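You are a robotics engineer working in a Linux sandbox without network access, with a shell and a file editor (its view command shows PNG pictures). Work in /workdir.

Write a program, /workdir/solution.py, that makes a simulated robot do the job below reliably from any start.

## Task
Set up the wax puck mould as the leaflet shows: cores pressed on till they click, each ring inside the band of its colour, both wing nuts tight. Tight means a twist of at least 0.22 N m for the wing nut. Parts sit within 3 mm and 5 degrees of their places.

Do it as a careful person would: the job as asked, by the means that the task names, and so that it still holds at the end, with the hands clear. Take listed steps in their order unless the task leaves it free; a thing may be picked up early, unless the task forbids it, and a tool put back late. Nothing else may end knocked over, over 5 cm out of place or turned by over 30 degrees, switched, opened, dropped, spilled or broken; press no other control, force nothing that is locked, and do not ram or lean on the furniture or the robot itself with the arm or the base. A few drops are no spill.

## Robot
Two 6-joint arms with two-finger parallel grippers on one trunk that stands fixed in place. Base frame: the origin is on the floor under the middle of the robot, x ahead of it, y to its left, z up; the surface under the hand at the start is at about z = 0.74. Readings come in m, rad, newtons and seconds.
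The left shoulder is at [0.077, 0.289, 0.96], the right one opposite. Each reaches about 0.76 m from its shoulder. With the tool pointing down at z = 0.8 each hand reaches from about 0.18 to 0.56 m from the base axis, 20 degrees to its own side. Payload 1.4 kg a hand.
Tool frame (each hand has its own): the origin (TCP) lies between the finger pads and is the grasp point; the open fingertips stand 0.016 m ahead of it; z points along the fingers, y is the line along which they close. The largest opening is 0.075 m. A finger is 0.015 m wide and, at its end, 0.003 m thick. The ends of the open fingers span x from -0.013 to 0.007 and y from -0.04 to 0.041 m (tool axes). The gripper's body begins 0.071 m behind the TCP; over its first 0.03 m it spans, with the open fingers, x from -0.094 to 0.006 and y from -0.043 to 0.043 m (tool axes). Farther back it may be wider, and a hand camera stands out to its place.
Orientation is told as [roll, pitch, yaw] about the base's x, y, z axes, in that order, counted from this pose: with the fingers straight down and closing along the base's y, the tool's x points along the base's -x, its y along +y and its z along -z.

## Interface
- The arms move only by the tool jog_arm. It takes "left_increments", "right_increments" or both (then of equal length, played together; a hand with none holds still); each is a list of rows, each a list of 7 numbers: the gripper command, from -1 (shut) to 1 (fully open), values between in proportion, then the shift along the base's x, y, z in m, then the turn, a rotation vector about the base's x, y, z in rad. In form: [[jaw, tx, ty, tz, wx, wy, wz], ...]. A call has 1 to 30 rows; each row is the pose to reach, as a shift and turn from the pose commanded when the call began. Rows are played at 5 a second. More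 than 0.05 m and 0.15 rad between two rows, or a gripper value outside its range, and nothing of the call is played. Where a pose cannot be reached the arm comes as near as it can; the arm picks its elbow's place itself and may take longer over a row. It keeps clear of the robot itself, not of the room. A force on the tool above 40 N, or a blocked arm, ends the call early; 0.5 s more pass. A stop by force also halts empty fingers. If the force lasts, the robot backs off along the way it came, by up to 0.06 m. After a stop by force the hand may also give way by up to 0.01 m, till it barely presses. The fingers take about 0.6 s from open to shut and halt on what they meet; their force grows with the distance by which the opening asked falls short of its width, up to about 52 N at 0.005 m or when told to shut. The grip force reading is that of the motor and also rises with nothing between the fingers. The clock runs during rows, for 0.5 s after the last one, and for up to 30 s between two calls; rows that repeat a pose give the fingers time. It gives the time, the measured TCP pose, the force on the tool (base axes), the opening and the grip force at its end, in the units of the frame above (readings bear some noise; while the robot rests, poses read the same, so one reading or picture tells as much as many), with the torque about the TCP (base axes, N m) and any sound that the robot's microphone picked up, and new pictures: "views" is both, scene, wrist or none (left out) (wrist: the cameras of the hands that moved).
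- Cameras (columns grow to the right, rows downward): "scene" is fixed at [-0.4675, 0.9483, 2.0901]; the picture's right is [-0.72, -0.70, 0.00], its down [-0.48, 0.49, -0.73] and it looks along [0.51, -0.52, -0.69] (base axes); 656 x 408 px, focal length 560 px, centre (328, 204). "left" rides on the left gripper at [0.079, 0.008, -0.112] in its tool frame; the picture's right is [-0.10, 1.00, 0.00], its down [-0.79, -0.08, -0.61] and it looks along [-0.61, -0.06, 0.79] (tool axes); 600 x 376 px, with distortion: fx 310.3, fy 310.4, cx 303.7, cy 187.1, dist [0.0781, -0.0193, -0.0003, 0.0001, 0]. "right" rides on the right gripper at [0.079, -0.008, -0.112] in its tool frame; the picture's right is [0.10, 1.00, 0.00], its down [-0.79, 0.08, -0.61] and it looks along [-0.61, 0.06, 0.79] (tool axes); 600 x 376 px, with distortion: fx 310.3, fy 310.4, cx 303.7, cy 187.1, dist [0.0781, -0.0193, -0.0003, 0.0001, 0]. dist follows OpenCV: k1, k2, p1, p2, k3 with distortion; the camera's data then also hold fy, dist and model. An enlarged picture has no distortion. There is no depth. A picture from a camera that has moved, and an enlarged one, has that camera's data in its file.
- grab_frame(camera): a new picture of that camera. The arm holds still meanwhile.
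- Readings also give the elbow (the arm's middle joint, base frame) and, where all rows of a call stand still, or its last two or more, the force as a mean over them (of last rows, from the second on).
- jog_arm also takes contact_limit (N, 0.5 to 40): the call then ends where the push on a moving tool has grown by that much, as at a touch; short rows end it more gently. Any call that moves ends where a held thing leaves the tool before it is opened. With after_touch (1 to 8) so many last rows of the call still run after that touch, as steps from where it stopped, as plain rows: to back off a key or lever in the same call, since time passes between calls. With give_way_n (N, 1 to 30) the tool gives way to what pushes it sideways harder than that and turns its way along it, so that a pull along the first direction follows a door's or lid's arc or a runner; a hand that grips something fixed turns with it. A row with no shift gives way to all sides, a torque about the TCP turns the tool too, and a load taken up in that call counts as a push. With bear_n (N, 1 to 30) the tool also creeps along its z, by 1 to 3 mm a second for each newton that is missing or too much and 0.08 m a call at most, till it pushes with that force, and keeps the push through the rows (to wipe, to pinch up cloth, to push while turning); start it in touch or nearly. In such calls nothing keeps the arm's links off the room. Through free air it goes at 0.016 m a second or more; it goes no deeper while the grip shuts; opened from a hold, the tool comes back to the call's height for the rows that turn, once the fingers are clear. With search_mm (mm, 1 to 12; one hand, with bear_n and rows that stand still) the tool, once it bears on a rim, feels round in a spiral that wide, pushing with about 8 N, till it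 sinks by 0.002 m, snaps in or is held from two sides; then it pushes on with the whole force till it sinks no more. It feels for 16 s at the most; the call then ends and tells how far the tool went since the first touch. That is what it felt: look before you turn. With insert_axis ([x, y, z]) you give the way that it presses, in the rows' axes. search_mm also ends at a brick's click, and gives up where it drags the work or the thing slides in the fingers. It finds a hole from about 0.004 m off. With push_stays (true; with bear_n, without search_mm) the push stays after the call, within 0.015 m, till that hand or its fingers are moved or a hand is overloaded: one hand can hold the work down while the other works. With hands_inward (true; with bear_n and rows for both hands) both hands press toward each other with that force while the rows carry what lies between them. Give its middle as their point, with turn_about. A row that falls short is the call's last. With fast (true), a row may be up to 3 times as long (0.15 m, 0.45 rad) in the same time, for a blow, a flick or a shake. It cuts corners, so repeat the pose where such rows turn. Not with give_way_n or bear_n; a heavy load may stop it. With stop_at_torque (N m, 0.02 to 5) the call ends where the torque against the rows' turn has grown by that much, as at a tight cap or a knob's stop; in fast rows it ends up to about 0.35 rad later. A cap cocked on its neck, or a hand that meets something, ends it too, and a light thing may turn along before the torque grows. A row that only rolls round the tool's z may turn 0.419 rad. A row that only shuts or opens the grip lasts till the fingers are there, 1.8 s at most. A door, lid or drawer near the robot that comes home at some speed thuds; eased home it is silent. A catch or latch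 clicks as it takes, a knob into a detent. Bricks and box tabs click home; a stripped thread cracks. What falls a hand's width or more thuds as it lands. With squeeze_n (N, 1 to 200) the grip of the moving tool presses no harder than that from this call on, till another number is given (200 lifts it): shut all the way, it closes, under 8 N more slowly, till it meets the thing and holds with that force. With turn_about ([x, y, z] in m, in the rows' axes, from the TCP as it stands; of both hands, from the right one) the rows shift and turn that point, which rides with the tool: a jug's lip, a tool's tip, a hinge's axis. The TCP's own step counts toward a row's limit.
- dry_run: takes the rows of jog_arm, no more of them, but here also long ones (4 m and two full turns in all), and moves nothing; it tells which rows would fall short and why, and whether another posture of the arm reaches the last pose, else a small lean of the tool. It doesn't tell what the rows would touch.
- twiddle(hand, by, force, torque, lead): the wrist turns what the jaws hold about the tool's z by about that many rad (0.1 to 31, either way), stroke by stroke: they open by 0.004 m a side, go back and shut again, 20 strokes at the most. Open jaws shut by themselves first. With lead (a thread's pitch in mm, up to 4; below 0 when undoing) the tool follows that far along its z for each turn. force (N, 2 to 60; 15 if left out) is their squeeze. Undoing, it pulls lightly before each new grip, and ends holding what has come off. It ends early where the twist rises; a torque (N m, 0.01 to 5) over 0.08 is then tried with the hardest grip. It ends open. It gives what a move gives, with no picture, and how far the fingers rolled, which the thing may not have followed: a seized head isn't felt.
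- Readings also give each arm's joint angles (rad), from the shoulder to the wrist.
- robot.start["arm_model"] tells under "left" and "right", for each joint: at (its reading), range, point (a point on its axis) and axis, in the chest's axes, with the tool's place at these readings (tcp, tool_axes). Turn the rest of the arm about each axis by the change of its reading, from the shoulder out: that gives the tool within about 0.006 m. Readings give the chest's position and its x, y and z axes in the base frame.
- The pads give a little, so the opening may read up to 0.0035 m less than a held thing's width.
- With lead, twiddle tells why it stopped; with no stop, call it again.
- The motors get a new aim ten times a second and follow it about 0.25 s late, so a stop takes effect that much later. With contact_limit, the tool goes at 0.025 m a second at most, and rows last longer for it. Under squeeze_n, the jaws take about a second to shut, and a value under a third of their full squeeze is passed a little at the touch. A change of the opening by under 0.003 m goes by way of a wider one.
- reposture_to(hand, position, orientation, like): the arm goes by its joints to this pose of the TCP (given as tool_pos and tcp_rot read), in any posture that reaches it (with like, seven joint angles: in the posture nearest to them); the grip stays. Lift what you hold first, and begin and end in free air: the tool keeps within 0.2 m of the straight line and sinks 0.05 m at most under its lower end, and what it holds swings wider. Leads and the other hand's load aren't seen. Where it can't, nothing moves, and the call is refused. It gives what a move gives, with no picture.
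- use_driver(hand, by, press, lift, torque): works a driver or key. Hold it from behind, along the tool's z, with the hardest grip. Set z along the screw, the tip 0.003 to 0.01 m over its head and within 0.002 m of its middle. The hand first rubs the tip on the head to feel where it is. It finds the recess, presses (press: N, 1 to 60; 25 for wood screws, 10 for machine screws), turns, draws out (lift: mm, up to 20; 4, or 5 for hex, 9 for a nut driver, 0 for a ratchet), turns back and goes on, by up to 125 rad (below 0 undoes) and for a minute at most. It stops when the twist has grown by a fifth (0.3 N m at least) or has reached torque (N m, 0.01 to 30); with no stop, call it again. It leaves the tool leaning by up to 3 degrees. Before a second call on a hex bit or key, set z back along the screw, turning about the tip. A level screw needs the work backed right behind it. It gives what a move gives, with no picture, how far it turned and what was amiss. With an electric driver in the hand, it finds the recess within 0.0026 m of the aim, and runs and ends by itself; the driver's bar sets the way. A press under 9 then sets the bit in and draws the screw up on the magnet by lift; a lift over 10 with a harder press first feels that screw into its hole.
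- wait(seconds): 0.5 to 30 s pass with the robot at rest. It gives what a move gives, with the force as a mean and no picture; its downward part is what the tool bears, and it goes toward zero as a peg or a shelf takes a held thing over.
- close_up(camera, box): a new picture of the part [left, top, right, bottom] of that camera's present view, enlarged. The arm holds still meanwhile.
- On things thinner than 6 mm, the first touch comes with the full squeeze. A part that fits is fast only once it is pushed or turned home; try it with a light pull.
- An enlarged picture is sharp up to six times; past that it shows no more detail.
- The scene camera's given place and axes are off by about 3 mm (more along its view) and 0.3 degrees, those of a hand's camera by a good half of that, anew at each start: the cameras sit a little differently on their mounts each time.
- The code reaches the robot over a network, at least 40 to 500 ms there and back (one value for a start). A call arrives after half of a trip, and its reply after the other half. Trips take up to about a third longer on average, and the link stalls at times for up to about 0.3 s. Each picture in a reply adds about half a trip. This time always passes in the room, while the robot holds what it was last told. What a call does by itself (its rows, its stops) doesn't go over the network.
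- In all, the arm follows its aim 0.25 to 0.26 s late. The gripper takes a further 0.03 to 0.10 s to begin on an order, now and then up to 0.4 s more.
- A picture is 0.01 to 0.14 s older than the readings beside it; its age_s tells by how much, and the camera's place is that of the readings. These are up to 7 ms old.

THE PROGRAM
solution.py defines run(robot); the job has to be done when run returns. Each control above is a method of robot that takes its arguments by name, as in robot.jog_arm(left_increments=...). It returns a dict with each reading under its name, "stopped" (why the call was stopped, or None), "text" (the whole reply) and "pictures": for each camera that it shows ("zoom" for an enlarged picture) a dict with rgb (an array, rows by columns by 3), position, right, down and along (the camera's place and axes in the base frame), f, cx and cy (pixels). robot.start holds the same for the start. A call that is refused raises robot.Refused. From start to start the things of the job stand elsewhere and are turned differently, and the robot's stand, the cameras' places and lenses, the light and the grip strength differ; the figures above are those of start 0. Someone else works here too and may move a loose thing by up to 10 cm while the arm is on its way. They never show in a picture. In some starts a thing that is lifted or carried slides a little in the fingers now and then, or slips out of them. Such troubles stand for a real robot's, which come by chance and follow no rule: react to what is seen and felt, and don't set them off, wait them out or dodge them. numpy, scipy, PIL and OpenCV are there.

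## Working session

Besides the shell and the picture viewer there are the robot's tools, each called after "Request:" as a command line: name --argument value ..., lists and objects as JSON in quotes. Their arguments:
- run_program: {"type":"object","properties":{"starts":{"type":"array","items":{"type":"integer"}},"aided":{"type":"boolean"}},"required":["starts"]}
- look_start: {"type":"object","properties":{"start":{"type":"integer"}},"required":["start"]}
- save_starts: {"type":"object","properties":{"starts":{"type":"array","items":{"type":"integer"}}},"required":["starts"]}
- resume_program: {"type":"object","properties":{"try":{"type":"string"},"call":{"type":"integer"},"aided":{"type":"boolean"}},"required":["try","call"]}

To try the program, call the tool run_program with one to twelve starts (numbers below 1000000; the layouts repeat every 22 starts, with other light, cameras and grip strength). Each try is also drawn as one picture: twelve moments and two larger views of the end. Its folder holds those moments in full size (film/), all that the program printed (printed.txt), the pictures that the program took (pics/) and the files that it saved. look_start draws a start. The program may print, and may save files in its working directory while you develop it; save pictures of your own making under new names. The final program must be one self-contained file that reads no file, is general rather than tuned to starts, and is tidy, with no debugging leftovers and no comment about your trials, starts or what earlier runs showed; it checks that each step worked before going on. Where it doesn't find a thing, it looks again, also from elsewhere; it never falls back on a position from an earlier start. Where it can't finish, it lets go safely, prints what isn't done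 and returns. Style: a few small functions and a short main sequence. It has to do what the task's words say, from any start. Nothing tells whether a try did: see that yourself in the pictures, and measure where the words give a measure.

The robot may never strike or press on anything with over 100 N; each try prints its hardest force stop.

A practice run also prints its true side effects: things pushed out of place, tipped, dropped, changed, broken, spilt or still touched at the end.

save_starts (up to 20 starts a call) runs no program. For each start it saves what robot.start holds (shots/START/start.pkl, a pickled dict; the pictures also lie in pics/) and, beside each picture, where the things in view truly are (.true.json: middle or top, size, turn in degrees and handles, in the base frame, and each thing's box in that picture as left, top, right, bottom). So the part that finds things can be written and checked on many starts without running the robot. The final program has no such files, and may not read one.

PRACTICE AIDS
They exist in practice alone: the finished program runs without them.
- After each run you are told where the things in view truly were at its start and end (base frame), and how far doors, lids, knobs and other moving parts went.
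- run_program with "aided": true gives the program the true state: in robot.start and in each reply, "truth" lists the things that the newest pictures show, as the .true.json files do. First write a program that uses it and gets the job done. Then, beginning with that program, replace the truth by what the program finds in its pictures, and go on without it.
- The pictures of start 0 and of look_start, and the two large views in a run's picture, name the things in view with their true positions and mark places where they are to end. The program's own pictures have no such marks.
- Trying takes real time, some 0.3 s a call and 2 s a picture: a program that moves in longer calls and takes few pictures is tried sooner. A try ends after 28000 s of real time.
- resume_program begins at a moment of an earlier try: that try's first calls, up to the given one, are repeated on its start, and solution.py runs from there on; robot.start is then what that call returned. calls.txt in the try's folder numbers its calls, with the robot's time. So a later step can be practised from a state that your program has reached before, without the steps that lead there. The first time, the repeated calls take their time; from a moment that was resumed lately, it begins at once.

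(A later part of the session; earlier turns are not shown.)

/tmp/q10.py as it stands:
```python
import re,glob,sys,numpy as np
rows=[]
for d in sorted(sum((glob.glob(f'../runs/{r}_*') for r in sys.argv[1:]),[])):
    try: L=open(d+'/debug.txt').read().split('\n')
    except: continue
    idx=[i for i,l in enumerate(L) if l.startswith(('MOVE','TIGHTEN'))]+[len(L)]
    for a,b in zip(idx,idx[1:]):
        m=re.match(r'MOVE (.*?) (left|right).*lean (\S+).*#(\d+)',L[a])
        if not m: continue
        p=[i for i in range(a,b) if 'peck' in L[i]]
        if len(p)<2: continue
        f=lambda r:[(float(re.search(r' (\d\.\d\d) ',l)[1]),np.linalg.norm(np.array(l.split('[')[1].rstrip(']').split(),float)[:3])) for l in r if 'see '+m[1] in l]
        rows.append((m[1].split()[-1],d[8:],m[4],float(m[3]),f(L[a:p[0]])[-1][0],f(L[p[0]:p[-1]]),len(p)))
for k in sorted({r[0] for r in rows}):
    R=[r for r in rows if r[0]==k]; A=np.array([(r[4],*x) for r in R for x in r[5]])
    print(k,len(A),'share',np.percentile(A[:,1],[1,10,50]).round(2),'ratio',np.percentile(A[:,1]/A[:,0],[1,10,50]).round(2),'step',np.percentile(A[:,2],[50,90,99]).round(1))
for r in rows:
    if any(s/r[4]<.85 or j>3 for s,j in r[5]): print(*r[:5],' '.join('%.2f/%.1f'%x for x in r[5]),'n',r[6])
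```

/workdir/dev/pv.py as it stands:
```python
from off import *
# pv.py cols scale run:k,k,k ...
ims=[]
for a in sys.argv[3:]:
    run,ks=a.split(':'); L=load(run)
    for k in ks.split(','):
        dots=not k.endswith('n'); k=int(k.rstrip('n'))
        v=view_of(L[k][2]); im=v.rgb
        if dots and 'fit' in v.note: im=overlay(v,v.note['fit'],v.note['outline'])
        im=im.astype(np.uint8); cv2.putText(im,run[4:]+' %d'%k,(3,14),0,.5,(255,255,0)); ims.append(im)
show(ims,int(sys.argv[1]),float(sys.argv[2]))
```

Request:
run_program --starts '[335,341,331,336,344,345,346,347,348,349]'

```text
start 335: the program ran to its end; ended at 1823 s after 799 calls; force stops 0; side effects: none; picture: runs/044_start335/film.png
truly, at the start (base frame, m): mould base middle [0.545, 0.0, 0.773], turned -90.0 degrees; stamp disc middle [0.508, 0.398, 0.762], turned -80.0 degrees; mould ring middle [0.675, 0.292, 0.755], turned 28.0 degrees; stamp disc middle [0.52, 0.333, 0.762], turned -80.0 degrees; mould ring middle [0.694, 0.028, 0.755], turned 116.0 degrees; stamp disc middle [0.532, 0.268, 0.762], turned -80.0 degrees; mould ring middle [0.389, -0.025, 0.755], turned 59.0 degrees; stamp disc middle [0.544, 0.203, 0.762], turned -80.0 degrees; mould ring middle [0.372, 0.207, 0.755], turned 135.0 degrees; clamp plate middle [0.682, -0.293, 0.756], turned -92.0 degrees; thick washer middle [0.307, -0.035, 0.742], turned -172.0 degrees; thick washer middle [0.244, -0.169, 0.742], turned 151.0 degrees; mould core middle [0.517, -0.413, 0.76], turned 31.0 degrees; mould core middle [0.334, -0.248, 0.76], turned -14.0 degrees; mould core middle [0.564, -0.436, 0.76], turned 93.0 degrees; mould core middle [0.495, -0.29, 0.76], turned -48.0 degrees
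truly, at the end (base frame, m): mould base middle [0.545, 0.0, 0.773], turned -90.0 degrees; stamp disc middle [0.585, -0.041, 0.758], turned -69.0 degrees; mould ring middle [0.584, -0.04, 0.769], turned -3.0 degrees; stamp disc middle [0.584, 0.041, 0.758], turned -74.0 degrees; mould ring middle [0.504, -0.041, 0.769], turned 74.0 degrees; stamp disc middle [0.504, -0.041, 0.758], turned -66.0 degrees; mould ring middle [0.584, 0.041, 0.769], turned 76.0 degrees; stamp disc middle [0.504, 0.041, 0.758], turned -99.0 degrees; mould ring middle [0.504, 0.041, 0.769], turned 124.0 degrees; clamp plate middle [0.544, -0.001, 0.801], turned -90.0 degrees; thick washer middle [0.546, -0.098, 0.792], turned -72.0 degrees; thick washer middle [0.546, 0.098, 0.792], turned -102.0 degrees; mould core middle [0.585, -0.041, 0.783], turned 75.0 degrees; mould core middle [0.585, 0.041, 0.783], turned 16.0 degrees; mould core middle [0.505, 0.041, 0.783], turned 145.0 degrees; mould core middle [0.505, -0.041, 0.783], turned -23.0 degrees
#446 Setback: the washer is not where it was
#799 The mould is set up.

start 341: the program ran to its end; ended at 1819 s after 856 calls; force stops 0; side effects: none; picture: runs/044_start341/film.png
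truly, at the start (base frame, m): mould base middle [0.653, -0.055, 0.773], turned 97.0 degrees; stamp disc middle [0.52, 0.322, 0.762], turned -94.0 degrees; mould ring middle [0.384, 0.223, 0.755], turned -82.0 degrees; stamp disc middle [0.515, 0.257, 0.762], turned -94.0 degrees; mould ring middle [0.327, -0.026, 0.755], turned -67.0 degrees; stamp disc middle [0.51, 0.191, 0.762], turned -94.0 degrees; mould ring middle [0.708, 0.216, 0.755], turned -20.0 degrees; stamp disc middle [0.505, 0.125, 0.762], turned -94.0 degrees; mould ring middle [0.385, 0.403, 0.755], turned 80.0 degrees; clamp plate middle [0.672, -0.334, 0.756], turned -103.0 degrees; thick washer middle [0.409, -0.245, 0.742], turned 142.0 degrees; thick washer middle [0.521, -0.015, 0.742], turned -23.0 degrees; mould core middle [0.322, -0.311, 0.76], turned 97.0 degrees; mould core middle [0.504, 0.06, 0.76], turned 4.0 degrees; mould core middle [0.441, -0.044, 0.76], turned -148.0 degrees; mould core middle [0.4, -0.062, 0.76], turned 121.0 degrees
truly, at the end (base frame, m): mould base middle [0.653, -0.055, 0.773], turned 97.0 degrees; stamp disc middle [0.687, -0.01, 0.758], turned -77.0 degrees; mould ring middle [0.698, -0.09, 0.769], turned -150.0 degrees; stamp disc middle [0.608, -0.019, 0.758], turned -86.0 degrees; mould ring middle [0.618, -0.101, 0.769], turned -96.0 degrees; stamp disc middle [0.697, -0.091, 0.758], turned -154.0 degrees; mould ring middle [0.688, -0.01, 0.769], turned -80.0 degrees; stamp disc middle [0.618, -0.101, 0.758], turned -121.0 degrees; mould ring middle [0.607, -0.019, 0.769], turned 33.0 degrees; clamp plate middle [0.652, -0.056, 0.801], turned -83.0 degrees; thick washer middle [0.666, -0.152, 0.792], turned 96.0 degrees; thick washer middle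 [0.642, 0.042, 0.792], turned -49.0 degrees; mould core middle [0.688, -0.009, 0.783], turned 65.0 degrees; mould core middle [0.608, -0.019, 0.783], turned -6.0 degrees; mould core middle [0.618, -0.101, 0.783], turned -162.0 degrees; mould core middle [0.698, -0.091, 0.783], turned 95.0 degrees
#856 The mould is set up.

start 331: the program ran to its end; ended at 2708 s after 1084 calls; force stops 0; side effects: none; picture: runs/044_start331/film.png
truly, at the start (base frame, m): mould base middle [0.571, 0.115, 0.773], turned -159.0 degrees; stamp disc middle [0.513, 0.487, 0.762], turned -90.0 degrees; mould ring middle [0.563, 0.584, 0.755], turned 139.0 degrees; stamp disc middle [0.513, 0.421, 0.762], turned -90.0 degrees; mould ring middle [0.249, 0.335, 0.755], turned 50.0 degrees; stamp disc middle [0.513, 0.355, 0.762], turned -90.0 degrees; mould ring middle [0.646, 0.305, 0.755], turned -120.0 degrees; stamp disc middle [0.513, 0.289, 0.762], turned -90.0 degrees; mould ring middle [0.276, 0.211, 0.755], turned -5.0 degrees; clamp plate middle [0.576, -0.163, 0.756], turned -91.0 degrees; thick washer middle [0.378, -0.228, 0.742], turned -174.0 degrees; thick washer middle [0.386, 0.108, 0.742], turned 94.0 degrees; mould core middle [0.445, -0.146, 0.76], turned -158.0 degrees; mould core middle [0.426, -0.085, 0.76], turned 92.0 degrees; mould core middle [0.356, -0.057, 0.76], turned 37.0 degrees; mould core middle [0.464, -0.277, 0.76], turned -175.0 degrees
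truly, at the end (base frame, m): mould base middle [0.571, 0.115, 0.773], turned -159.0 degrees; stamp disc middle [0.595, 0.167, 0.758], turned -126.0 degrees; mould ring middle [0.595, 0.167, 0.769], turned 97.0 degrees; stamp disc middle [0.623, 0.092, 0.758], turned -155.0 degrees; mould ring middle [0.518, 0.138, 0.769], turned -55.0 degrees; stamp disc middle [0.547, 0.064, 0.758], turned -169.0 degrees; mould ring middle [0.623, 0.092, 0.769], turned -144.0 degrees; stamp disc middle [0.518, 0.138, 0.758], turned -74.0 degrees; clamp plate middle [0.57, 0.114, 0.801], turned 20.0 degrees; thick washer middle [0.664, 0.15, 0.792], turned 125.0 degrees; mould core middle [0.624, 0.092, 0.783], turned -126.0 degrees; mould core middle [0.547, 0.063, 0.783], turned 112.0 degrees; mould core middle [0.519, 0.138, 0.783], turned 71.0 degrees; mould core middle [0.596, 0.167, 0.783], turned -129.0 degrees; wing nut middle [0.48, 0.08, 0.805], turned -144.0 degrees; wing nut middle [0.663, 0.149, 0.805], turned 125.0 degrees
#495 Setback: the wing nut is not where it was
#529 Setback: the wing nut is not where it was
#584 Setback: the wing nut is not where it was
#1084 The mould is set up.

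start 336: the program ran to its end; ended at 1647 s after 856 calls; force stops 0; side effects: none; picture: runs/044_start336/film.png
truly, at the start (base frame, m): mould base middle [0.559, -0.103, 0.773], turned 83.0 degrees; stamp disc middle [0.46, 0.289, 0.762], turned -90.0 degrees; mould ring middle [0.536, 0.447, 0.755], turned -159.0 degrees; stamp disc middle [0.46, 0.223, 0.762], turned -90.0 degrees; mould ring middle [0.271, -0.037, 0.755], turned 101.0 degrees; stamp disc middle [0.46, 0.157, 0.762], turned -90.0 degrees; mould ring middle [0.557, 0.129, 0.755], turned 145.0 degrees; stamp disc middle [0.46, 0.091, 0.762], turned -90.0 degrees; mould ring middle [0.618, 0.316, 0.755], turned -39.0 degrees; clamp plate middle [0.58, -0.442, 0.756], turned -1.0 degrees; thick washer middle [0.359, -0.151, 0.742], turned -8.0 degrees; thick washer middle [0.417, -0.481, 0.742], turned 115.0 degrees; mould core middle [0.438, -0.251, 0.76], turned 178.0 degrees; mould core middle [0.471, -0.26, 0.76], turned -178.0 degrees; mould core middle [0.32, -0.315, 0.76], turned 146.0 degrees; mould core middle [0.342, -0.359, 0.76], turned -117.0 degrees
truly, at the end (base frame, m): mould base middle [0.559, -0.103, 0.773], turned 83.0 degrees; stamp disc middle [0.514, -0.138, 0.758], turned -83.0 degrees; stamp disc middle [0.524, -0.057, 0.758], turned -115.0 degrees; mould ring middle [0.603, -0.067, 0.769], turned 66.0 degrees; stamp disc middle [0.603, -0.067, 0.758], turned -122.0 degrees; mould ring middle [0.514, -0.138, 0.769], turned 114.0 degrees; stamp disc middle [0.593, -0.148, 0.758], turned -113.0 degrees; mould ring middle [0.524, -0.058, 0.769], turned -81.0 degrees; clamp plate middle [0.558, -0.104, 0.801], turned 83.0 degrees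; thick washer middle [0.548, -0.2, 0.792], turned 119.0 degrees; thick washer middle [0.571, -0.005, 0.792], turned -139.0 degrees; mould core middle [0.604, -0.067, 0.783], turned -152.0 degrees; mould core middle [0.594, -0.148, 0.783], turned -167.0 degrees; mould core middle [0.524, -0.057, 0.783], turned -143.0 degrees; mould core middle [0.515, -0.139, 0.783], turned -82.0 degrees; wing nut middle [0.571, -0.006, 0.805], turned 139.0 degrees
#464 Setback: the wing nut is not where it was
#856 The mould is set up.

start 344: the program ran to its end; ended at 1886 s after 851 calls; force stops 0; side effects: none; picture: runs/044_start344/film.png
truly, at the start (base frame, m): mould base middle [0.506, 0.05, 0.773], turned -99.0 degrees; stamp disc middle [0.406, 0.452, 0.762], turned -99.0 degrees; mould ring middle [0.65, 0.479, 0.755], turned 47.0 degrees; stamp disc middle [0.397, 0.387, 0.762], turned -99.0 degrees; mould ring middle [0.542, 0.595, 0.755], turned -18.0 degrees; stamp disc middle [0.387, 0.322, 0.762], turned -99.0 degrees; mould ring middle [0.527, 0.263, 0.755], turned -111.0 degrees; stamp disc middle [0.377, 0.256, 0.762], turned -99.0 degrees; mould ring middle [0.67, 0.061, 0.755], turned -19.0 degrees; clamp plate middle [0.589, -0.268, 0.756], turned -86.0 degrees; thick washer middle [0.343, 0.053, 0.742], turned 116.0 degrees; thick washer middle [0.441, -0.185, 0.742], turned 140.0 degrees; mould core middle [0.566, -0.107, 0.76], turned 51.0 degrees; mould core middle [0.395, -0.132, 0.76], turned 105.0 degrees; mould core middle [0.473, -0.119, 0.76], turned 129.0 degrees; mould core middle [0.388, -0.019, 0.76], turned 96.0 degrees
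truly, at the end (base frame, m): mould base middle [0.505, 0.05, 0.773], turned -99.0 degrees; stamp disc middle [0.538, 0.003, 0.758], turned 179.0 degrees; mould ring middle [0.472, 0.097, 0.769], turned 10.0 degrees; stamp disc middle [0.551, 0.084, 0.758], turned -173.0 degrees; mould ring middle [0.551, 0.084, 0.769], turned -71.0 degrees; stamp disc middle [0.459, 0.016, 0.758], turned -90.0 degrees; mould ring middle [0.459, 0.017, 0.769], turned -148.0 degrees; stamp disc middle [0.472, 0.097, 0.758], turned 180.0 degrees; mould ring middle [0.538, 0.003, 0.769], turned -7.0 degrees; clamp plate middle [0.505, 0.049, 0.801], turned -100.0 degrees; thick washer middle [0.522, 0.146, 0.792], turned 139.0 degrees; thick washer middle [0.49, -0.047, 0.792], turned -174.0 degrees; mould core middle [0.538, 0.003, 0.783], turned 62.0 degrees; mould core middle [0.552, 0.084, 0.783], turned 133.0 degrees; mould core middle [0.459, 0.016, 0.783], turned 143.0 degrees; mould core middle [0.473, 0.097, 0.783], turned 69.0 degrees
#329 Setback: the orange ring is not where it was
#851 The mould is set up.

start 345: the program ran to its end; ended at 1828 s after 930 calls; force stops 0; side effects: none; picture: runs/044_start345/film.png
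truly, at the start (base frame, m): mould base middle [0.539, 0.002, 0.773], turned 105.0 degrees; stamp disc middle [0.449, 0.394, 0.762], turned -90.0 degrees; mould ring middle [0.265, 0.199, 0.755], turned 127.0 degrees; stamp disc middle [0.449, 0.328, 0.762], turned -90.0 degrees; mould ring middle [0.657, 0.324, 0.755], turned -21.0 degrees; stamp disc middle [0.449, 0.262, 0.762], turned -90.0 degrees; mould ring middle [0.611, 0.433, 0.755], turned 25.0 degrees; stamp disc middle [0.449, 0.196, 0.762], turned -90.0 degrees; mould ring middle [0.326, 0.081, 0.755], turned 43.0 degrees; clamp plate middle [0.59, -0.265, 0.756], turned -90.0 degrees; thick washer middle [0.45, -0.426, 0.742], turned 53.0 degrees; thick washer middle [0.366, -0.128, 0.742], turned -12.0 degrees; mould core middle [0.251, 0.114, 0.76], turned 75.0 degrees; mould core middle [0.338, 0.004, 0.76], turned -122.0 degrees; mould core middle [0.316, -0.124, 0.76], turned 95.0 degrees; mould core middle [0.392, -0.068, 0.76], turned -12.0 degrees
truly, at the end (base frame, m): mould base middle [0.539, 0.002, 0.773], turned 105.0 degrees; stamp disc middle [0.566, 0.052, 0.758], turned -142.0 degrees; mould ring middle [0.589, -0.027, 0.769], turned 83.0 degrees; stamp disc middle [0.51, -0.048, 0.758], turned -129.0 degrees; mould ring middle [0.51, -0.048, 0.769], turned -59.0 degrees; mould ring middle [0.566, 0.053, 0.769], turned -13.0 degrees; stamp disc middle [0.489, 0.031, 0.758], turned 145.0 degrees; mould ring middle [0.489, 0.032, 0.769], turned 22.0 degrees; clamp plate middle [0.538, 0.001, 0.801], turned -75.0 degrees; thick washer middle [0.565, -0.093, 0.792], turned 98.0 degrees; thick washer middle [0.514, 0.097, 0.792], turned -117.0 degrees; mould core middle [0.511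, -0.048, 0.783], turned 19.0 degrees; mould core middle [0.49, 0.031, 0.783], turned -111.0 degrees; mould core middle [0.567, 0.052, 0.783], turned 127.0 degrees; mould core middle [0.588, -0.027, 0.783], turned -18.0 degrees; wing nut middle [0.513, 0.097, 0.805], turned -143.0 degrees
#84 Setback: stopped in row 14 (left hand): the held thing left the tool; the commanded pose is now the measured one
#532 Setback: stopped in row 15 (right hand): the held thing left the tool; the commanded pose is now the measured one
#570 Setback: stopped in row 8 (right hand): the held thing left the tool; the commanded pose is now the measured one
#930 The mould is set up.

start 346: the program ran to its end; ended at 1873 s after 812 calls; force stops 0; side effects: none; picture: runs/044_start346/film.png
truly, at the start (base frame, m): mould base middle [0.484, -0.027, 0.773], turned -90.0 degrees; stamp disc middle [0.445, 0.339, 0.762], turned -90.0 degrees; mould ring middle [0.664, -0.014, 0.755], turned -107.0 degrees; stamp disc middle [0.445, 0.273, 0.762], turned -90.0 degrees; mould ring middle [0.543, 0.151, 0.755], turned -50.0 degrees; stamp disc middle [0.445, 0.207, 0.762], turned -90.0 degrees; mould ring middle [0.243, -0.017, 0.755], turned 140.0 degrees; stamp disc middle [0.445, 0.141, 0.762], turned -90.0 degrees; mould ring middle [0.656, 0.265, 0.755], turned -145.0 degrees; clamp plate middle [0.575, -0.332, 0.756], turned -97.0 degrees; thick washer middle [0.358, -0.085, 0.742], turned 44.0 degrees; thick washer middle [0.38, -0.165, 0.742], turned 78.0 degrees; mould core middle [0.622, -0.098, 0.76], turned -121.0 degrees; mould core middle [0.702, -0.127, 0.76], turned -128.0 degrees; mould core middle [0.408, -0.284, 0.76], turned -90.0 degrees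; mould core middle [0.374, -0.243, 0.76], turned 89.0 degrees
truly, at the end (base frame, m): mould base middle [0.484, -0.027, 0.773], turned -90.0 degrees; stamp disc middle [0.524, 0.015, 0.758], turned -174.0 degrees; mould ring middle [0.443, 0.015, 0.769], turned -103.0 degrees; stamp disc middle [0.444, 0.015, 0.758], turned -121.0 degrees; mould ring middle [0.524, 0.015, 0.769], turned -76.0 degrees; stamp disc middle [0.444, -0.068, 0.758], turned -69.0 degrees; mould ring middle [0.444, -0.069, 0.769], turned 100.0 degrees; stamp disc middle [0.524, -0.067, 0.758], turned -105.0 degrees; mould ring middle [0.523, -0.067, 0.769], turned 179.0 degrees; clamp plate middle [0.483, -0.027, 0.801], turned -90.0 degrees; thick washer middle [0.485, 0.072, 0.792], turned -124.0 degrees; thick washer middle [0.485, -0.124, 0.792], turned 119.0 degrees; mould core middle [0.524, 0.014, 0.783], turned -117.0 degrees; mould core middle [0.444, -0.068, 0.783], turned 118.0 degrees; mould core middle [0.444, 0.014, 0.783], turned -54.0 degrees; mould core middle [0.524, -0.068, 0.783], turned 104.0 degrees
#457 Setback: the washer is not where it was
#812 The mould is set up.

start 347: the program ran to its end; ended at 1785 s after 811 calls; force stops 0; side effects: none; picture: runs/044_start347/film.png
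truly, at the start (base frame, m): mould base middle [0.437, 0.199, 0.773], turned 11.0 degrees; stamp disc middle [0.369, 0.587, 0.762], turned -76.0 degrees; mould ring middle [0.57, 0.657, 0.755], turned -23.0 degrees; stamp disc middle [0.385, 0.523, 0.762], turned -76.0 degrees; mould ring middle [0.671, 0.406, 0.755], turned -93.0 degrees; stamp disc middle [0.401, 0.459, 0.762], turned -76.0 degrees; mould ring middle [0.575, 0.474, 0.755], turned -151.0 degrees; stamp disc middle [0.418, 0.395, 0.762], turned -76.0 degrees; mould ring middle [0.545, 0.381, 0.755], turned -161.0 degrees; clamp plate middle [0.581, -0.06, 0.756], turned -91.0 degrees; thick washer middle [0.632, 0.24, 0.742], turned 2.0 degrees; thick washer middle [0.541, -0.216, 0.742], turned -96.0 degrees; mould core middle [0.409, -0.086, 0.76], turned 24.0 degrees; mould core middle [0.693, -0.085, 0.76], turned -78.0 degrees; mould core middle [0.397, 0.031, 0.76], turned 19.0 degrees; mould core middle [0.405, -0.19, 0.76], turned 116.0 degrees
truly, at the end (base frame, m): mould base middle [0.437, 0.199, 0.773], turned 11.0 degrees; stamp disc middle [0.389, 0.23, 0.758], turned -121.0 degrees; stamp disc middle [0.469, 0.246, 0.758], turned -177.0 degrees; stamp disc middle [0.485, 0.167, 0.758], turned 120.0 degrees; mould ring middle [0.484, 0.168, 0.769], turned 157.0 degrees; stamp disc middle [0.404, 0.151, 0.758], turned -114.0 degrees; clamp plate middle [0.436, 0.199, 0.801], turned 11.0 degrees; thick washer middle [0.534, 0.219, 0.792], turned 39.0 degrees; thick washer middle [0.342, 0.18, 0.792], turned 58.0 degrees; mould core middle [0.47, 0.246, 0.783], turned 65.0 degrees; mould core middle [0.485, 0.167, 0.783], turned -55.0 degrees; mould core middle [0.389, 0.23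, 0.783], turned 50.0 degrees; mould core middle [0.405, 0.151, 0.783], turned 157.0 degrees; wing nut middle [0.341, 0.18, 0.805], turned -126.0 degrees; wing nut middle [0.533, 0.218, 0.805], turned -11.0 degrees; stamp board middle [0.393, 0.491, 0.749], turned -76.0 degrees
#811 The mould is set up.

start 348: the program ran to its end; ended at 1828 s after 742 calls; force stops 0; side effects: none; picture: runs/044_start348/film.png
truly, at the start (base frame, m): mould base middle [0.495, 0.1, 0.773], turned -90.0 degrees; stamp disc middle [0.448, 0.509, 0.762], turned -88.0 degrees; mould ring middle [0.572, 0.312, 0.755], turned -125.0 degrees; stamp disc middle [0.45, 0.443, 0.762], turned -88.0 degrees; mould ring middle [0.355, 0.343, 0.755], turned -179.0 degrees; stamp disc middle [0.453, 0.378, 0.762], turned -88.0 degrees; mould ring middle [0.61, 0.401, 0.755], turned -102.0 degrees; stamp disc middle [0.455, 0.312, 0.762], turned -88.0 degrees; mould ring middle [0.651, 0.192, 0.755], turned -149.0 degrees; clamp plate middle [0.603, -0.155, 0.756], turned -86.0 degrees; thick washer middle [0.432, -0.14, 0.742], turned 146.0 degrees; thick washer middle [0.364, 0.157, 0.742], turned 49.0 degrees; mould core middle [0.341, -0.309, 0.76], turned 31.0 degrees; mould core middle [0.483, -0.079, 0.76], turned -29.0 degrees; mould core middle [0.371, -0.091, 0.76], turned -83.0 degrees; mould core middle [0.367, -0.267, 0.76], turned -144.0 degrees
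truly, at the end (base frame, m): mould base middle [0.495, 0.1, 0.773], turned -90.0 degrees; stamp disc middle [0.534, 0.059, 0.758], turned -176.0 degrees; mould ring middle [0.454, 0.141, 0.769], turned -157.0 degrees; stamp disc middle [0.454, 0.059, 0.758], turned -155.0 degrees; mould ring middle [0.454, 0.06, 0.769], turned 137.0 degrees; stamp disc middle [0.534, 0.141, 0.758], turned -176.0 degrees; mould ring middle [0.534, 0.141, 0.769], turned -154.0 degrees; stamp disc middle [0.454, 0.141, 0.758], turned -167.0 degrees; mould ring middle [0.534, 0.059, 0.769], turned -155.0 degrees; clamp plate middle [0.495, 0.099, 0.801], turned -91.0 degrees; thick washer middle [0.495, 0.003, 0.792], turned 119.0 degrees; thick washer middle [0.495, 0.198, 0.792], turned 21.0 degrees; mould core middle [0.455, 0.059, 0.783], turned 77.0 degrees; mould core middle [0.535, 0.059, 0.783], turned 17.0 degrees; mould core middle [0.535, 0.141, 0.783], turned -45.0 degrees; mould core middle [0.455, 0.141, 0.783], turned -59.0 degrees
#742 The mould is set up.

start 349: the program ran to its end; ended at 1754 s after 802 calls; force stops 0; side effects: none; picture: runs/044_start349/film.png
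truly, at the start (base frame, m): mould base middle [0.549, -0.176, 0.773], turned -89.0 degrees; stamp disc middle [0.5, 0.235, 0.762], turned -90.0 degrees; mould ring middle [0.711, 0.155, 0.755], turned -2.0 degrees; stamp disc middle [0.5, 0.169, 0.762], turned -90.0 degrees; mould ring middle [0.621, 0.341, 0.755], turned 101.0 degrees; stamp disc middle [0.5, 0.103, 0.762], turned -90.0 degrees; mould ring middle [0.728, -0.207, 0.755], turned 17.0 degrees; stamp disc middle [0.5, 0.037, 0.762], turned -90.0 degrees; mould ring middle [0.328, -0.099, 0.755], turned -93.0 degrees; clamp plate middle [0.636, -0.55, 0.756], turned 141.0 degrees; thick washer middle [0.371, -0.019, 0.742], turned -144.0 degrees; thick washer middle [0.472, -0.443, 0.742], turned -78.0 degrees; mould core middle [0.67, -0.049, 0.76], turned 3.0 degrees; mould core middle [0.31, -0.44, 0.76], turned 24.0 degrees; mould core middle [0.302, -0.261, 0.76], turned -69.0 degrees; mould core middle [0.378, -0.166, 0.76], turned -68.0 degrees
truly, at the end (base frame, m): mould base middle [0.549, -0.176, 0.773], turned -89.0 degrees; stamp disc middle [0.507, -0.136, 0.758], turned -124.0 degrees; mould ring middle [0.507, -0.135, 0.769], turned -35.0 degrees; stamp disc middle [0.51, -0.219, 0.758], turned -124.0 degrees; mould ring middle [0.51, -0.219, 0.769], turned 38.0 degrees; stamp disc middle [0.587, -0.135, 0.758], turned -109.0 degrees; mould ring middle [0.587, -0.135, 0.769], turned 3.0 degrees; stamp disc middle [0.589, -0.217, 0.758], turned -104.0 degrees; mould ring middle [0.588, -0.217, 0.769], turned -126.0 degrees; clamp plate middle [0.547, -0.177, 0.801], turned 91.0 degrees; thick washer middle [0.548, -0.079, 0.792], turned -143.0 degrees; thick washer middle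 [0.551, -0.274, 0.792], turned 34.0 degrees; mould core middle [0.588, -0.135, 0.783], turned -5.0 degrees; mould core middle [0.509, -0.218, 0.783], turned 68.0 degrees; mould core middle [0.508, -0.136, 0.783], turned -143.0 degrees; mould core middle [0.589, -0.217, 0.783], turned -80.0 degrees
#802 The mould is set up.
```

```bash
cd /workdir/dev; cp -r ../src /tmp/src_044; python3 gm.py 044 | head -20; python3 /tmp/q10.py 044; grep -n "Setback\|^MOVE\|TIGHTEN\|^wing nut" ../runs/044_start331/debug.txt | tail -32
```

```text
185
clamp plate [(1, 9), (2, 1)] first [ 0.2 -0.5  0.3 10.5] [1.1 0.6 1.2 1.6] share pct [0.62 0.62 0.63 0.7 ]
core [(1, 32), (2, 12), (4, 1)] first [ 0.5  0.  -0.3 10.9] [1.2 0.7 1.1 2.8] share pct [0.44 0.61 0.78 0.93]
disc [(1, 31), (2, 9), (3, 1)] first [-0.4  0.1  0.1  5.7] [1.  0.9 1.1 1.3] share pct [0.38 0.64 0.9  0.97]
orange ring [(1, 18), (2, 3)] first [-0.3 -0.  -0.4  9.6] [1.6 0.8 2.2 2.2] share pct [0.75 0.76 0.79 0.94]
teal ring [(1, 17), (2, 4)] first [ 0.3 -0.2  0.4 10.4] [1.  1.  1.2 2.1] share pct [0.69 0.7  0.76 0.94]
washer [(1, 13), (2, 6), (3, 1)] first [ 0.9 -0.1  0.8  6.1] [1.  0.8 0.3 1.6] share pct [0.74 0.74 0.75 0.82]
wing nut [(1, 10), (2, 10), (3, 3), (4, 4)] first [ 1.3 -0.3  1.1  9.5] [1.7 1.6 1.1 1.8] share pct [0.6  0.6  0.62 0.76]
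044_start331 618 wing nut 2.2 [-1.6  1.   2.2  5.2] [2.9 0.8 3.2 5.5] [-2.1  2.6  0.2  3.7] [-0.7  2.3  0.7  3.9] [0.85, 0.83, 0.87, 0.87] []
044_start331 680 wing nut 0.56 [2.4 0.2 1.3 9.5] [2.3 0.5 1.2 9.6] [ 2.  -0.6 -0.2  9.8] [ 0.2 -0.   0.4 11.5] [0.71, 0.73, 0.77, 0.77] []
044_start344 221 core 0.42 [ 2.3  0.8  3.1 14.6] [ 1.8  1.1  1.6 14.8] [ 1.8  1.   1.7 14.7] [-0.3  0.8 -0.2 12.8] [0.94, 0.95, 0.94, 0.95] []
044_start345 506 wing nut 0.49 [ 2.6 -1.2  1.2 10.7] [ 3.8 -0.3  0.7  9.2] [-1.8  1.6  1.2 10.2] [ 0.7  0.9  0.9 12.5] [0.82, 0.77, 0.72, 0.78] ['stopped in row 15 (right hand)']
044_start349 438 wing nut 0.56 [ 3.4  0.6 -0.6  8.4] [ 2.4 -0.3  1.1  9.9] [ 1.6  0.3  1.3 10.7] [ 0.2  0.5  1.4 11.8] [0.76, 0.79, 0.8, 0.75] []
core 15 share [0.85 0.92 0.97] ratio [0.93 0.94 1.  ] step [0.5 1.2 1.4]
disc 13 share [0.29 0.32 0.92] ratio [0.61 0.68 0.97] step [0.8 4.5 5.2]
nut 15 share [0.59 0.62 0.76] ratio [0.84 0.88 1.01] step [1.4 2.9 3.4]
plate 4 share [0.58 0.6  0.66] ratio [0.97 0.97 1.03] step [1.  1.3 1.3]
ring 43 share [0.67 0.8  0.89] ratio [0.75 0.83 0.95] step [0.5 1.5 2.1]
washer 5 share [0.76 0.76 0.83] ratio [0.95 0.96 0.99] step [0.9 1.8 2. ]
nut 044_start331 457 0.88 0.7 0.60/3.4 0.64/0.9 0.59/2.1 n 9
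ring 044_start336 332 0.7 0.95 0.71/1.7 n 3
disc 044_start341 80 0.95 0.48 0.29/4.7 0.30/4.0 0.42/5.3 n 8
ring 044_start345 367 0.49 0.99 0.82/0.2 0.85/0.4 0.84/0.5 0.83/0.6 0.82/0.2 n 14
ring 044_start347 267 0.7 0.96 0.80/0.9 n 3
ring 044_start349 306 0.88 0.9 0.70/0.3 n 2
ring 044_start349 331 0.88 0.86 0.65/2.5 n 2
nut 044_start349 478 0.42 0.82 0.74/3.1 0.82/2.6 n 6
87:MOVE core left (0.041, -0.04) cost 1.4 lean 0.63 [ 0.455 -0.141  0.742] #176
99:MOVE core right (-0.041, -0.04) cost 1.3 lean 0.63 [ 0.476 -0.271  0.743] #196
111:MOVE core left (0.041, 0.04) cost 0.7 lean 0.49 [0.556 0.074 0.763] #220
125:MOVE core left (-0.041, -0.04) cost 0.7 lean 0.42 [ 0.433 -0.081  0.741] #240
137:MOVE core left (-0.041, 0.04) cost 0.3 lean 0.28 [ 0.363 -0.054  0.741] #260
149:MOVE orange ring left (-0.041, -0.04) cost 1.0 lean 0.42 [0.281 0.219 0.738] #279
166:MOVE orange ring left (0.041, 0.04) cost 0.9 lean 0.56 [0.564 0.596 0.742] #305
183:MOVE teal ring left (0.041, -0.04) cost 1.5 lean 0.63 [0.652 0.319 0.74 ] #331
198:MOVE teal ring left (-0.041, 0.04) cost 0.9 lean 0.21 [0.252 0.343 0.74 ] #355
215:MOVE clamp plate right (0, 0) cost 3.6 lean 0.88 [ 0.587 -0.155  0.739] #384
230:MOVE washer left (0.098, 0) cost 2.6 lean 0.70 [ 0.39  -0.223  0.735] #410
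246:MOVE washer left (-0.098, 0) cost 0.5 lean 0.21 [0.386 0.108 0.738] #436
259:MOVE wing nut right (-0.098, 0) cost 8.3 lean 0.88 [ 0.728 -0.178  0.74 ] #457
286:#495 Setback: the wing nut is not where it was
287:wing nut [(0.5, [0.252, -0.225, 0.737]), (0.32, [0.423, 0.055, 0.741], 1.31)]
288:MOVE wing nut left None cost 5.9 lean 0.63 [0.423 0.055 0.741] #522
290:MOVE wing nut right None cost 17.5 lean 2.20 [0.42  0.059 0.756] #525
292:#529 Setback: the wing nut is not where it was
293:wing nut [(0.54, [0.252, -0.225, 0.737]), (0.42, [0.374, -0.028, 0.748], 1.4), (0.23, [0.367, 0.001, 0.767], 1.7), (0.2, [0.36, -0.053, 0.79], 1.45)]
294:MOVE wing nut right None cost 10.4 lean 0.84 [ 0.374 -0.028  0.748] #556
296:MOVE wing nut right None cost 30.3 lean 2.20 [ 0.376 -0.026  0.75 ] #559
307:#584 Setback: the wing nut is not where it was
308:wing nut [(0.46, [0.252, -0.225, 0.736]), (0.28, [0.394, 0.211, 0.747], 1.86)]
309:MOVE wing nut left None cost 31.4 lean 1.90 [0.394 0.211 0.747] #611
311:MOVE wing nut left None cost 19.6 lean 2.20 [0.393 0.21  0.75 ] #614
313:MOVE wing nut left None cost 17.8 lean 2.20 [0.391 0.21  0.752] #618
326:MOVE wing nut right None cost 12.3 lean 0.70 [0.33  0.01  0.749] #655
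337:MOVE wing nut right (-0.098, 0) cost 1.1 lean 0.56 [ 0.449 -0.121  0.737] #680
357:MOVE wing nut left (0.098, 0) cost 3.5 lean 0.77 [ 0.252 -0.225  0.736] #715
373:TIGHTEN (0.098, 0) left #744
483:TIGHTEN (-0.098, 0) left #921
554:TIGHTEN (0.098, 0) left #1063
```

```bash
cd /workdir/dev; cat sm.py | head -30; python3 sm.py 044 | cut -c1-250; cat tw.sh
```

```text
import sys,glob,re
for a in sys.argv[1:]:
  for r in sorted(glob.glob(f'/workdir/runs/{a}*/debug.txt')):
    out=[]; t=open(r).read()
    for blk in re.split(r'^(?=MOVE|TIGHTEN)',t,flags=re.M)[1:]:
        h=blk.split('\n')[0]; n=h.split()[-1]
        if h[0]=='M':
            m=re.match(r'MOVE (.*) (left|right) (.*) cost (\S+) lean (\S+)',h); s='%s%s%s%s:%d'%(m[1][:2],m[2][0].upper(),'*' if m[3]=='None' else '',m[5][1:3],blk.count('peck'))
        else: s='T%d'%blk.count('  key')
        if 'Setback' in blk: s+='!'+n
        out.append(s)
    print(r.split('/')[-2],' '.join(out),t.strip().split('\n')[-1][:8])
044_start331 diL.6:2 diL.4:1 diL.4:1 diL.2:1 coL.6:1 coR.6:1 coL.4:1 coL.4:1 coL.2:1 orL.4:4 orL.5:4 teL.6:2 teL.2:2 clR.8:4 waL.7:2 waL.2:1 wiR.8:9!#457 wiL*.6:0 wiR*.2:0!#525 wiR*.8:0 wiR*.2:0!#559 wiL*.9:0 wiL*.2:0 wiL*.2:0 wiR*.7:0 wiR.5:1 wiL.7:
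044_start335 teL*.9:0 wiR*.8:0 diL.7:2 diL.5:1 diL.4:1 diL.3:1 coL.7:3 coR.5:2 coR.4:2 coR.2:1 orL.7:3 orL.3:3 teL.5:2 teR.3:4 clR.7:1 waL.3:1 waR.3:0!#442 waR.3:1 wiL.4:2 wiR.3:3 T13 T13 T0 cpu 118 
044_start336 diL.7:2 diR.7:1 diL.5:1 diR.4:2 coR.6:1 coR.3:2 coR.4:2 coR.2:1 orL*.2:0 orL.5:1 orR.4:3 teL.7:3 teR.5:1 clR.4:1 waR.6:1 waR.2:1 wiL.7:0!#460 wiL.7:1 wiR.2:2 T13 T14 T0 cpu 146 
044_start341 diL.9:8 diR.8:2 diL.7:1 diR.7:1 coR.9:1 coR.8:1 coR.7:1 coR.6:1 orR.8:1 orL.7:2 teL.9:1 teR.5:2 clR.7:1 waL.7:2 waR.6:1 wiL.8:1 wiR.7:1 T16 T14 T0 cpu 134 
044_start344 diL.4:1 diL.3:3 diL.0:1 diL.0:1 coL.1:1 coR.5:1 coL.4:2 coR.3:1 orL.8:12 orL.6:0!#326 orL.5:5 teL.4:4 teL.2:6 clR.5:1 waR.2:1 waL.2:1 wiL.7:3 wiR.3:3 T13 T13 T0 cpu 141 
044_start345 diL.7:1 diL.4:0!#74 diL.5:1 diL.4:1 diL.0:1 coR.5:2 coL.4:1 coR.3:2 coL.2:2 orR.5:2 orL.2:3 teL.5:6 teL.4:14 clR.4:2 waR.4:1 waL.3:1 wiR.6:1 wiR.4:0!#506 wiR.4:0!#560 wiR.4:1 T13 T14 T0 cpu 165 
044_start346 diR.5:1 diL.4:3 diL.3:1 diL.2:2 coR.8:0 coR*.7:0 coR*.5:0 coR*.7:0 coR.6:1 coL.4:1 coR.3:2 coR.2:1 coR.1:1 orL.8:3 orL.6:3 teL.4:3 teR.1:1 clR.3:1 waR.3:1 waL.0:0!#452 waL.2:2 wiL.2:1 wiR.1:1 T13 T13 T0 cpu 213 
044_start347 diL.0:1 diL.0:1 diL.0:1 diL.0:1 coR.8:1 coR.4:2 coL.2:4 coL.0:1 orL.7:3 orL.2:2 teL.6:4 teL.4:1 clL.7:3 waL.4:1 waR.4:1 wiL.1:1 wiR.4:3 T13 T13 T0 cpu 122 
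044_start348 diL.3:1 diL.2:1 diL.0:1 diL.1:1 coR.5:1 coL.4:1 coR.3:3 coL.2:2 orL.6:5 orL.2:1 teL.4:2 teL.2:4 clR.5:1 waR.3:2 waL.0:1 wiL.2:1 wiR.3:11 T13 T13 T0 cpu 115 
044_start349 diR.7:1 diL.7:2 diR.6:3 diR.4:1 coR.7:1 coR.3:1 coR.0:2 coR.0:1 orL.7:2 orR.3:1 teR.8:2 teL.8:2 clR.7:2 waR.3:1 waR.2:3 wiR.5:1 wiR.4:6 T13 T13 T0 cpu 109 
cd /workdir/runs; for r in $1*; do echo == $r; grep -E "TIGHTEN|twisted|seize|Setback|key" $r/debug.txt | awk '/TIGHTEN/{if(s)print s; s=$2 $5; on=1; k=0; next} !on{next} /key/{k++; h=$NF; next} /seize/{s=s" |"k"k h"h" "($2>.02?"T":"H")$4; k=0; next} /Setback/{s=s" SET"; next} /twisted/{ if($4>.09||$4<-.09) s=s" "$4; else s=s"." ; if($5<.012) s=s"!"} END{print s}' | sed 's/0\././g' | cut -c1-${2:-500}; done
```

```bash
cd /workdir/dev; sed -n 259,337p ../runs/044_start331/debug.txt | cut -c1-160; grep -n "heard" ../runs/044_start331/debug.txt
```

```text
MOVE wing nut right (-0.098, 0) cost 8.3 lean 0.88 [ 0.728 -0.178  0.74 ] #457
  #460 see wing nut 0.82 [  3.6   0.1   3.7  -5.6  -4.6 -23.8]
  #464 see wing nut 0.69 [-0.1  0.3 -0.2 -7.7 -3.4  2.3]
  grasp miss [ 1.243 -0.286  1.107  8.249]
  #466 see wing nut 0.61 [ -2.7  -2.5   0.7  -6.1  -8.2 224.4]
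  #469 see wing nut 0.70 [  1.4   3.3  -0.6  15.6 -20.5 225.2]
  #470 see mould 0.67 [ 1.   1.6 -1.4 -1.7 -1.7  4.9]
  #471 see stud 0.73 [ 0.7  0.5  0.   0.1  0.5 -0. ]
  #471 see stud 0.85 [ 0.7  0.1  0.1 -0.1  0.1  0. ]
  peck 0 [-0.8  0.1  0. ] [ 0.5  0.9 -0.5]
  #474 see wing nut 0.60 [  1.1   3.1  -0.9  26.1  -8.8 230.6]
  #475 see mould 0.64 [ 0.5 -1.5 -0.8 -1.8  1.1 -3.6]
  peck 1 [-0.8  0.1  0. ] [-0.2  1.  -0. ]
  peck 2 [-0.8  0.1  0. ] [-0.9 -0.7 -0.7]
  peck 3 [-0.3  0.4  0. ] [-0.3 -0.5 -0.5]
  #479 see wing nut 0.64 [ -0.8  -0.3  -0.3   9.8  35.4 236.7]
  #480 see mould 0.64 [ 0.2 -0.1 -0.  -0.5 -0.3  0.2]
  peck 4 [-1.8  0.1  0. ] [-1.9  2.1 -0.4]
  peck 5 [ 0.2 -0.5  0. ] [-0.5 -0.8 -0.6]
  peck 6 [-1.   1.1  0. ] [ 0.4  0.3 -0.5]
  #484 see wing nut 0.59 [  0.6   1.8  -0.9  18.7  -2.8 238.6]
  #485 see mould 0.64 [-0.6  0.4 -0.2 -0.6  0.4  1.3]
  peck 7 [-1.6 -0.8  0. ] [-1.4 -1.9 -1.3]
  peck 8 [0.8 0.3 0. ] [ -7.5  -0.3 -12.4]
  pressed [ -7.58   -3.502  -8.496 -21.027  23.117  10.705]
  #493 see mould 0.67 [ 0.8  0.4  0.7  4.3 -1.6 -4.4]
  #495 see wing nut 0.29 [-0.2  0.3  0.6 -5.7 11.1 98.4]
#495 Setback: the wing nut is not where it was
wing nut [(0.5, [0.252, -0.225, 0.737]), (0.32, [0.423, 0.055, 0.741], 1.31)]
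MOVE wing nut left None cost 5.9 lean 0.63 [0.423 0.055 0.741] #522
  #525 see wing nut 0.50 [  -3.6    4.3   14.5 -710.6 -294.2 -119. ]
MOVE wing nut right None cost 17.5 lean 2.20 [0.42  0.059 0.756] #525
  #529 see wing nut 0.00 [  1.6   4.1   1.3   0.6  -0.4 -53.2]
#529 Setback: the wing nut is not where it was
wing nut [(0.54, [0.252, -0.225, 0.737]), (0.42, [0.374, -0.028, 0.748], 1.4), (0.23, [0.367, 0.001, 0.767], 1.7), (0.2, [0.36, -0.053, 0.79], 1.45)]
MOVE wing nut right None cost 10.4 lean 0.84 [ 0.374 -0.028  0.748] #556
  #559 see wing nut 0.74 [  1.2   1.7   2.4 -88.9 257.5 118.5]
MOVE wing nut right None cost 30.3 lean 2.20 [ 0.376 -0.026  0.75 ] #559
  #561 see wing nut 0.73 [  1.8   1.3  -4.  -19.6 -15.6 -20.6]
  #566 see wing nut 0.91 [ -0.4   0.3  -0.2  -5.1 -24.9  -0.6]
  grasp miss [-2.085 -0.026  0.488  7.498]
  #570 see wing nut 0.90 [-0.2  0.6 -0.   1.  -7.4  5.2]
  grasp miss [-1.767 -0.403  0.885  7.369]
  #573 see wing nut 0.90 [ 0.1 -0.3  0.1 -1.7 -0.7 -3. ]
  grasp miss [ 0.038 -1.007  1.504  7.409]
  #575 see wing nut 0.95 [ 0.7 -0.1 -0.   8.2  0.1  2.5]
  #578 see wing nut 0.97 [-1.2 -1.1 -0.9  2.   4.5  2.5]
  #584 see wing nut 0.27 [ -0.2   0.7   5.   -7.9  -0.5 -76.8]
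#584 Setback: the wing nut is not where it was
wing nut [(0.46, [0.252, -0.225, 0.736]), (0.28, [0.394, 0.211, 0.747], 1.86)]
MOVE wing nut left None cost 31.4 lean 1.90 [0.394 0.211 0.747] #611
  #614 see wing nut 0.63 [  -1.7   -1.2    3.3 -192.6  225.  -173.6]
MOVE wing nut left None cost 19.6 lean 2.20 [0.393 0.21  0.75 ] #614
  #618 see wing nut 0.84 [  -1.5   -0.     2.3 -124.2  159.8  -96.1]
MOVE wing nut left None cost 17.8 lean 2.20 [0.391 0.21  0.752] #618
  #620 see wing nut 0.90 [-0.5 -0.5  0.4  6.9  3.8  2.3]
  #629 see wing nut 0.85 [-0.4  0.3  0.4 -4.8  6.9  1.2]
  grasp miss [-1.598  0.97   2.228  5.196]
  #635 see wing nut 0.83 [ 0.4  0.6  0.1  0.9 -1.8  3.6]
  grasp miss [2.904 0.845 3.228 5.466]
  #641 see wing nut 0.87 [-0.2 -0.1  0.2  1.4  2.9  0. ]
  grasp miss [-2.089  2.592  0.157  3.718]
  #644 see wing nut 0.87 [-0.1 -0.5 -0.1  1.2  0.8 -0. ]
  grasp miss [-0.668  2.309  0.705  3.942]
  #646 see wing nut 0.93 [ -0.6  -2.    0.7  65.9 -52.3   2.7]
  #650 see wing nut 0.95 [  1.9  -0.3  -0.1   8.7  48.8 -16.4]
  #655 see wing nut 0.83 [-0.3 -0.4  1.1 -4.7  2.9  7.6]
MOVE wing nut right None cost 12.3 lean 0.70 [0.33  0.01  0.749] #655
  #658 see wing nut 0.94 [ 1.9  0.2 -4.1 13.3  5.8  0.1]
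  #662 see wing nut 0.80 [-0.6  0.2  0.4  3.2 -0.1  7.4]
  grasp miss [-0.664  2.288 -3.063  8.172]
  #665 see wing nut 0.82 [  0.3   0.3  -0.1  -1.5  -1.9 -10.7]
  grasp miss [ 3.934  2.181 -2.63   8.012]
  #670 see wing nut 0.80 [-0.6  0.1  0.1  1.7  0.9  8.8]
  grasp miss [-1.353  2.298  0.636  8.237]
  #672 see wing nut 0.81 [ -0.6  -0.8  -0.6  -4.6 -11.3  21.6]
  #675 see wing nut 0.64 [ -0.   -1.4  -3.1  -1.4 -21.9  11. ]
  #680 see wing nut 0.75 [-1.2 -1.2 -3.1 -6.4  7.  12.6]
MOVE wing nut right (-0.098, 0) cost 1.1 lean 0.56 [ 0.449 -0.121  0.737] #680
95:  #192 heard snap
109:  #218 heard snap
110:  #219 heard pop
115:  #228 heard snap
117:  #230 heard pop
121:  #236 heard snap
132:  #255 heard snap
145:  #275 heard snap
```

```bash
cd /workdir/dev; python3 pv.py 3 0.7 044_start331:464,466,469,474,479,484
```

```text
(no output)
```

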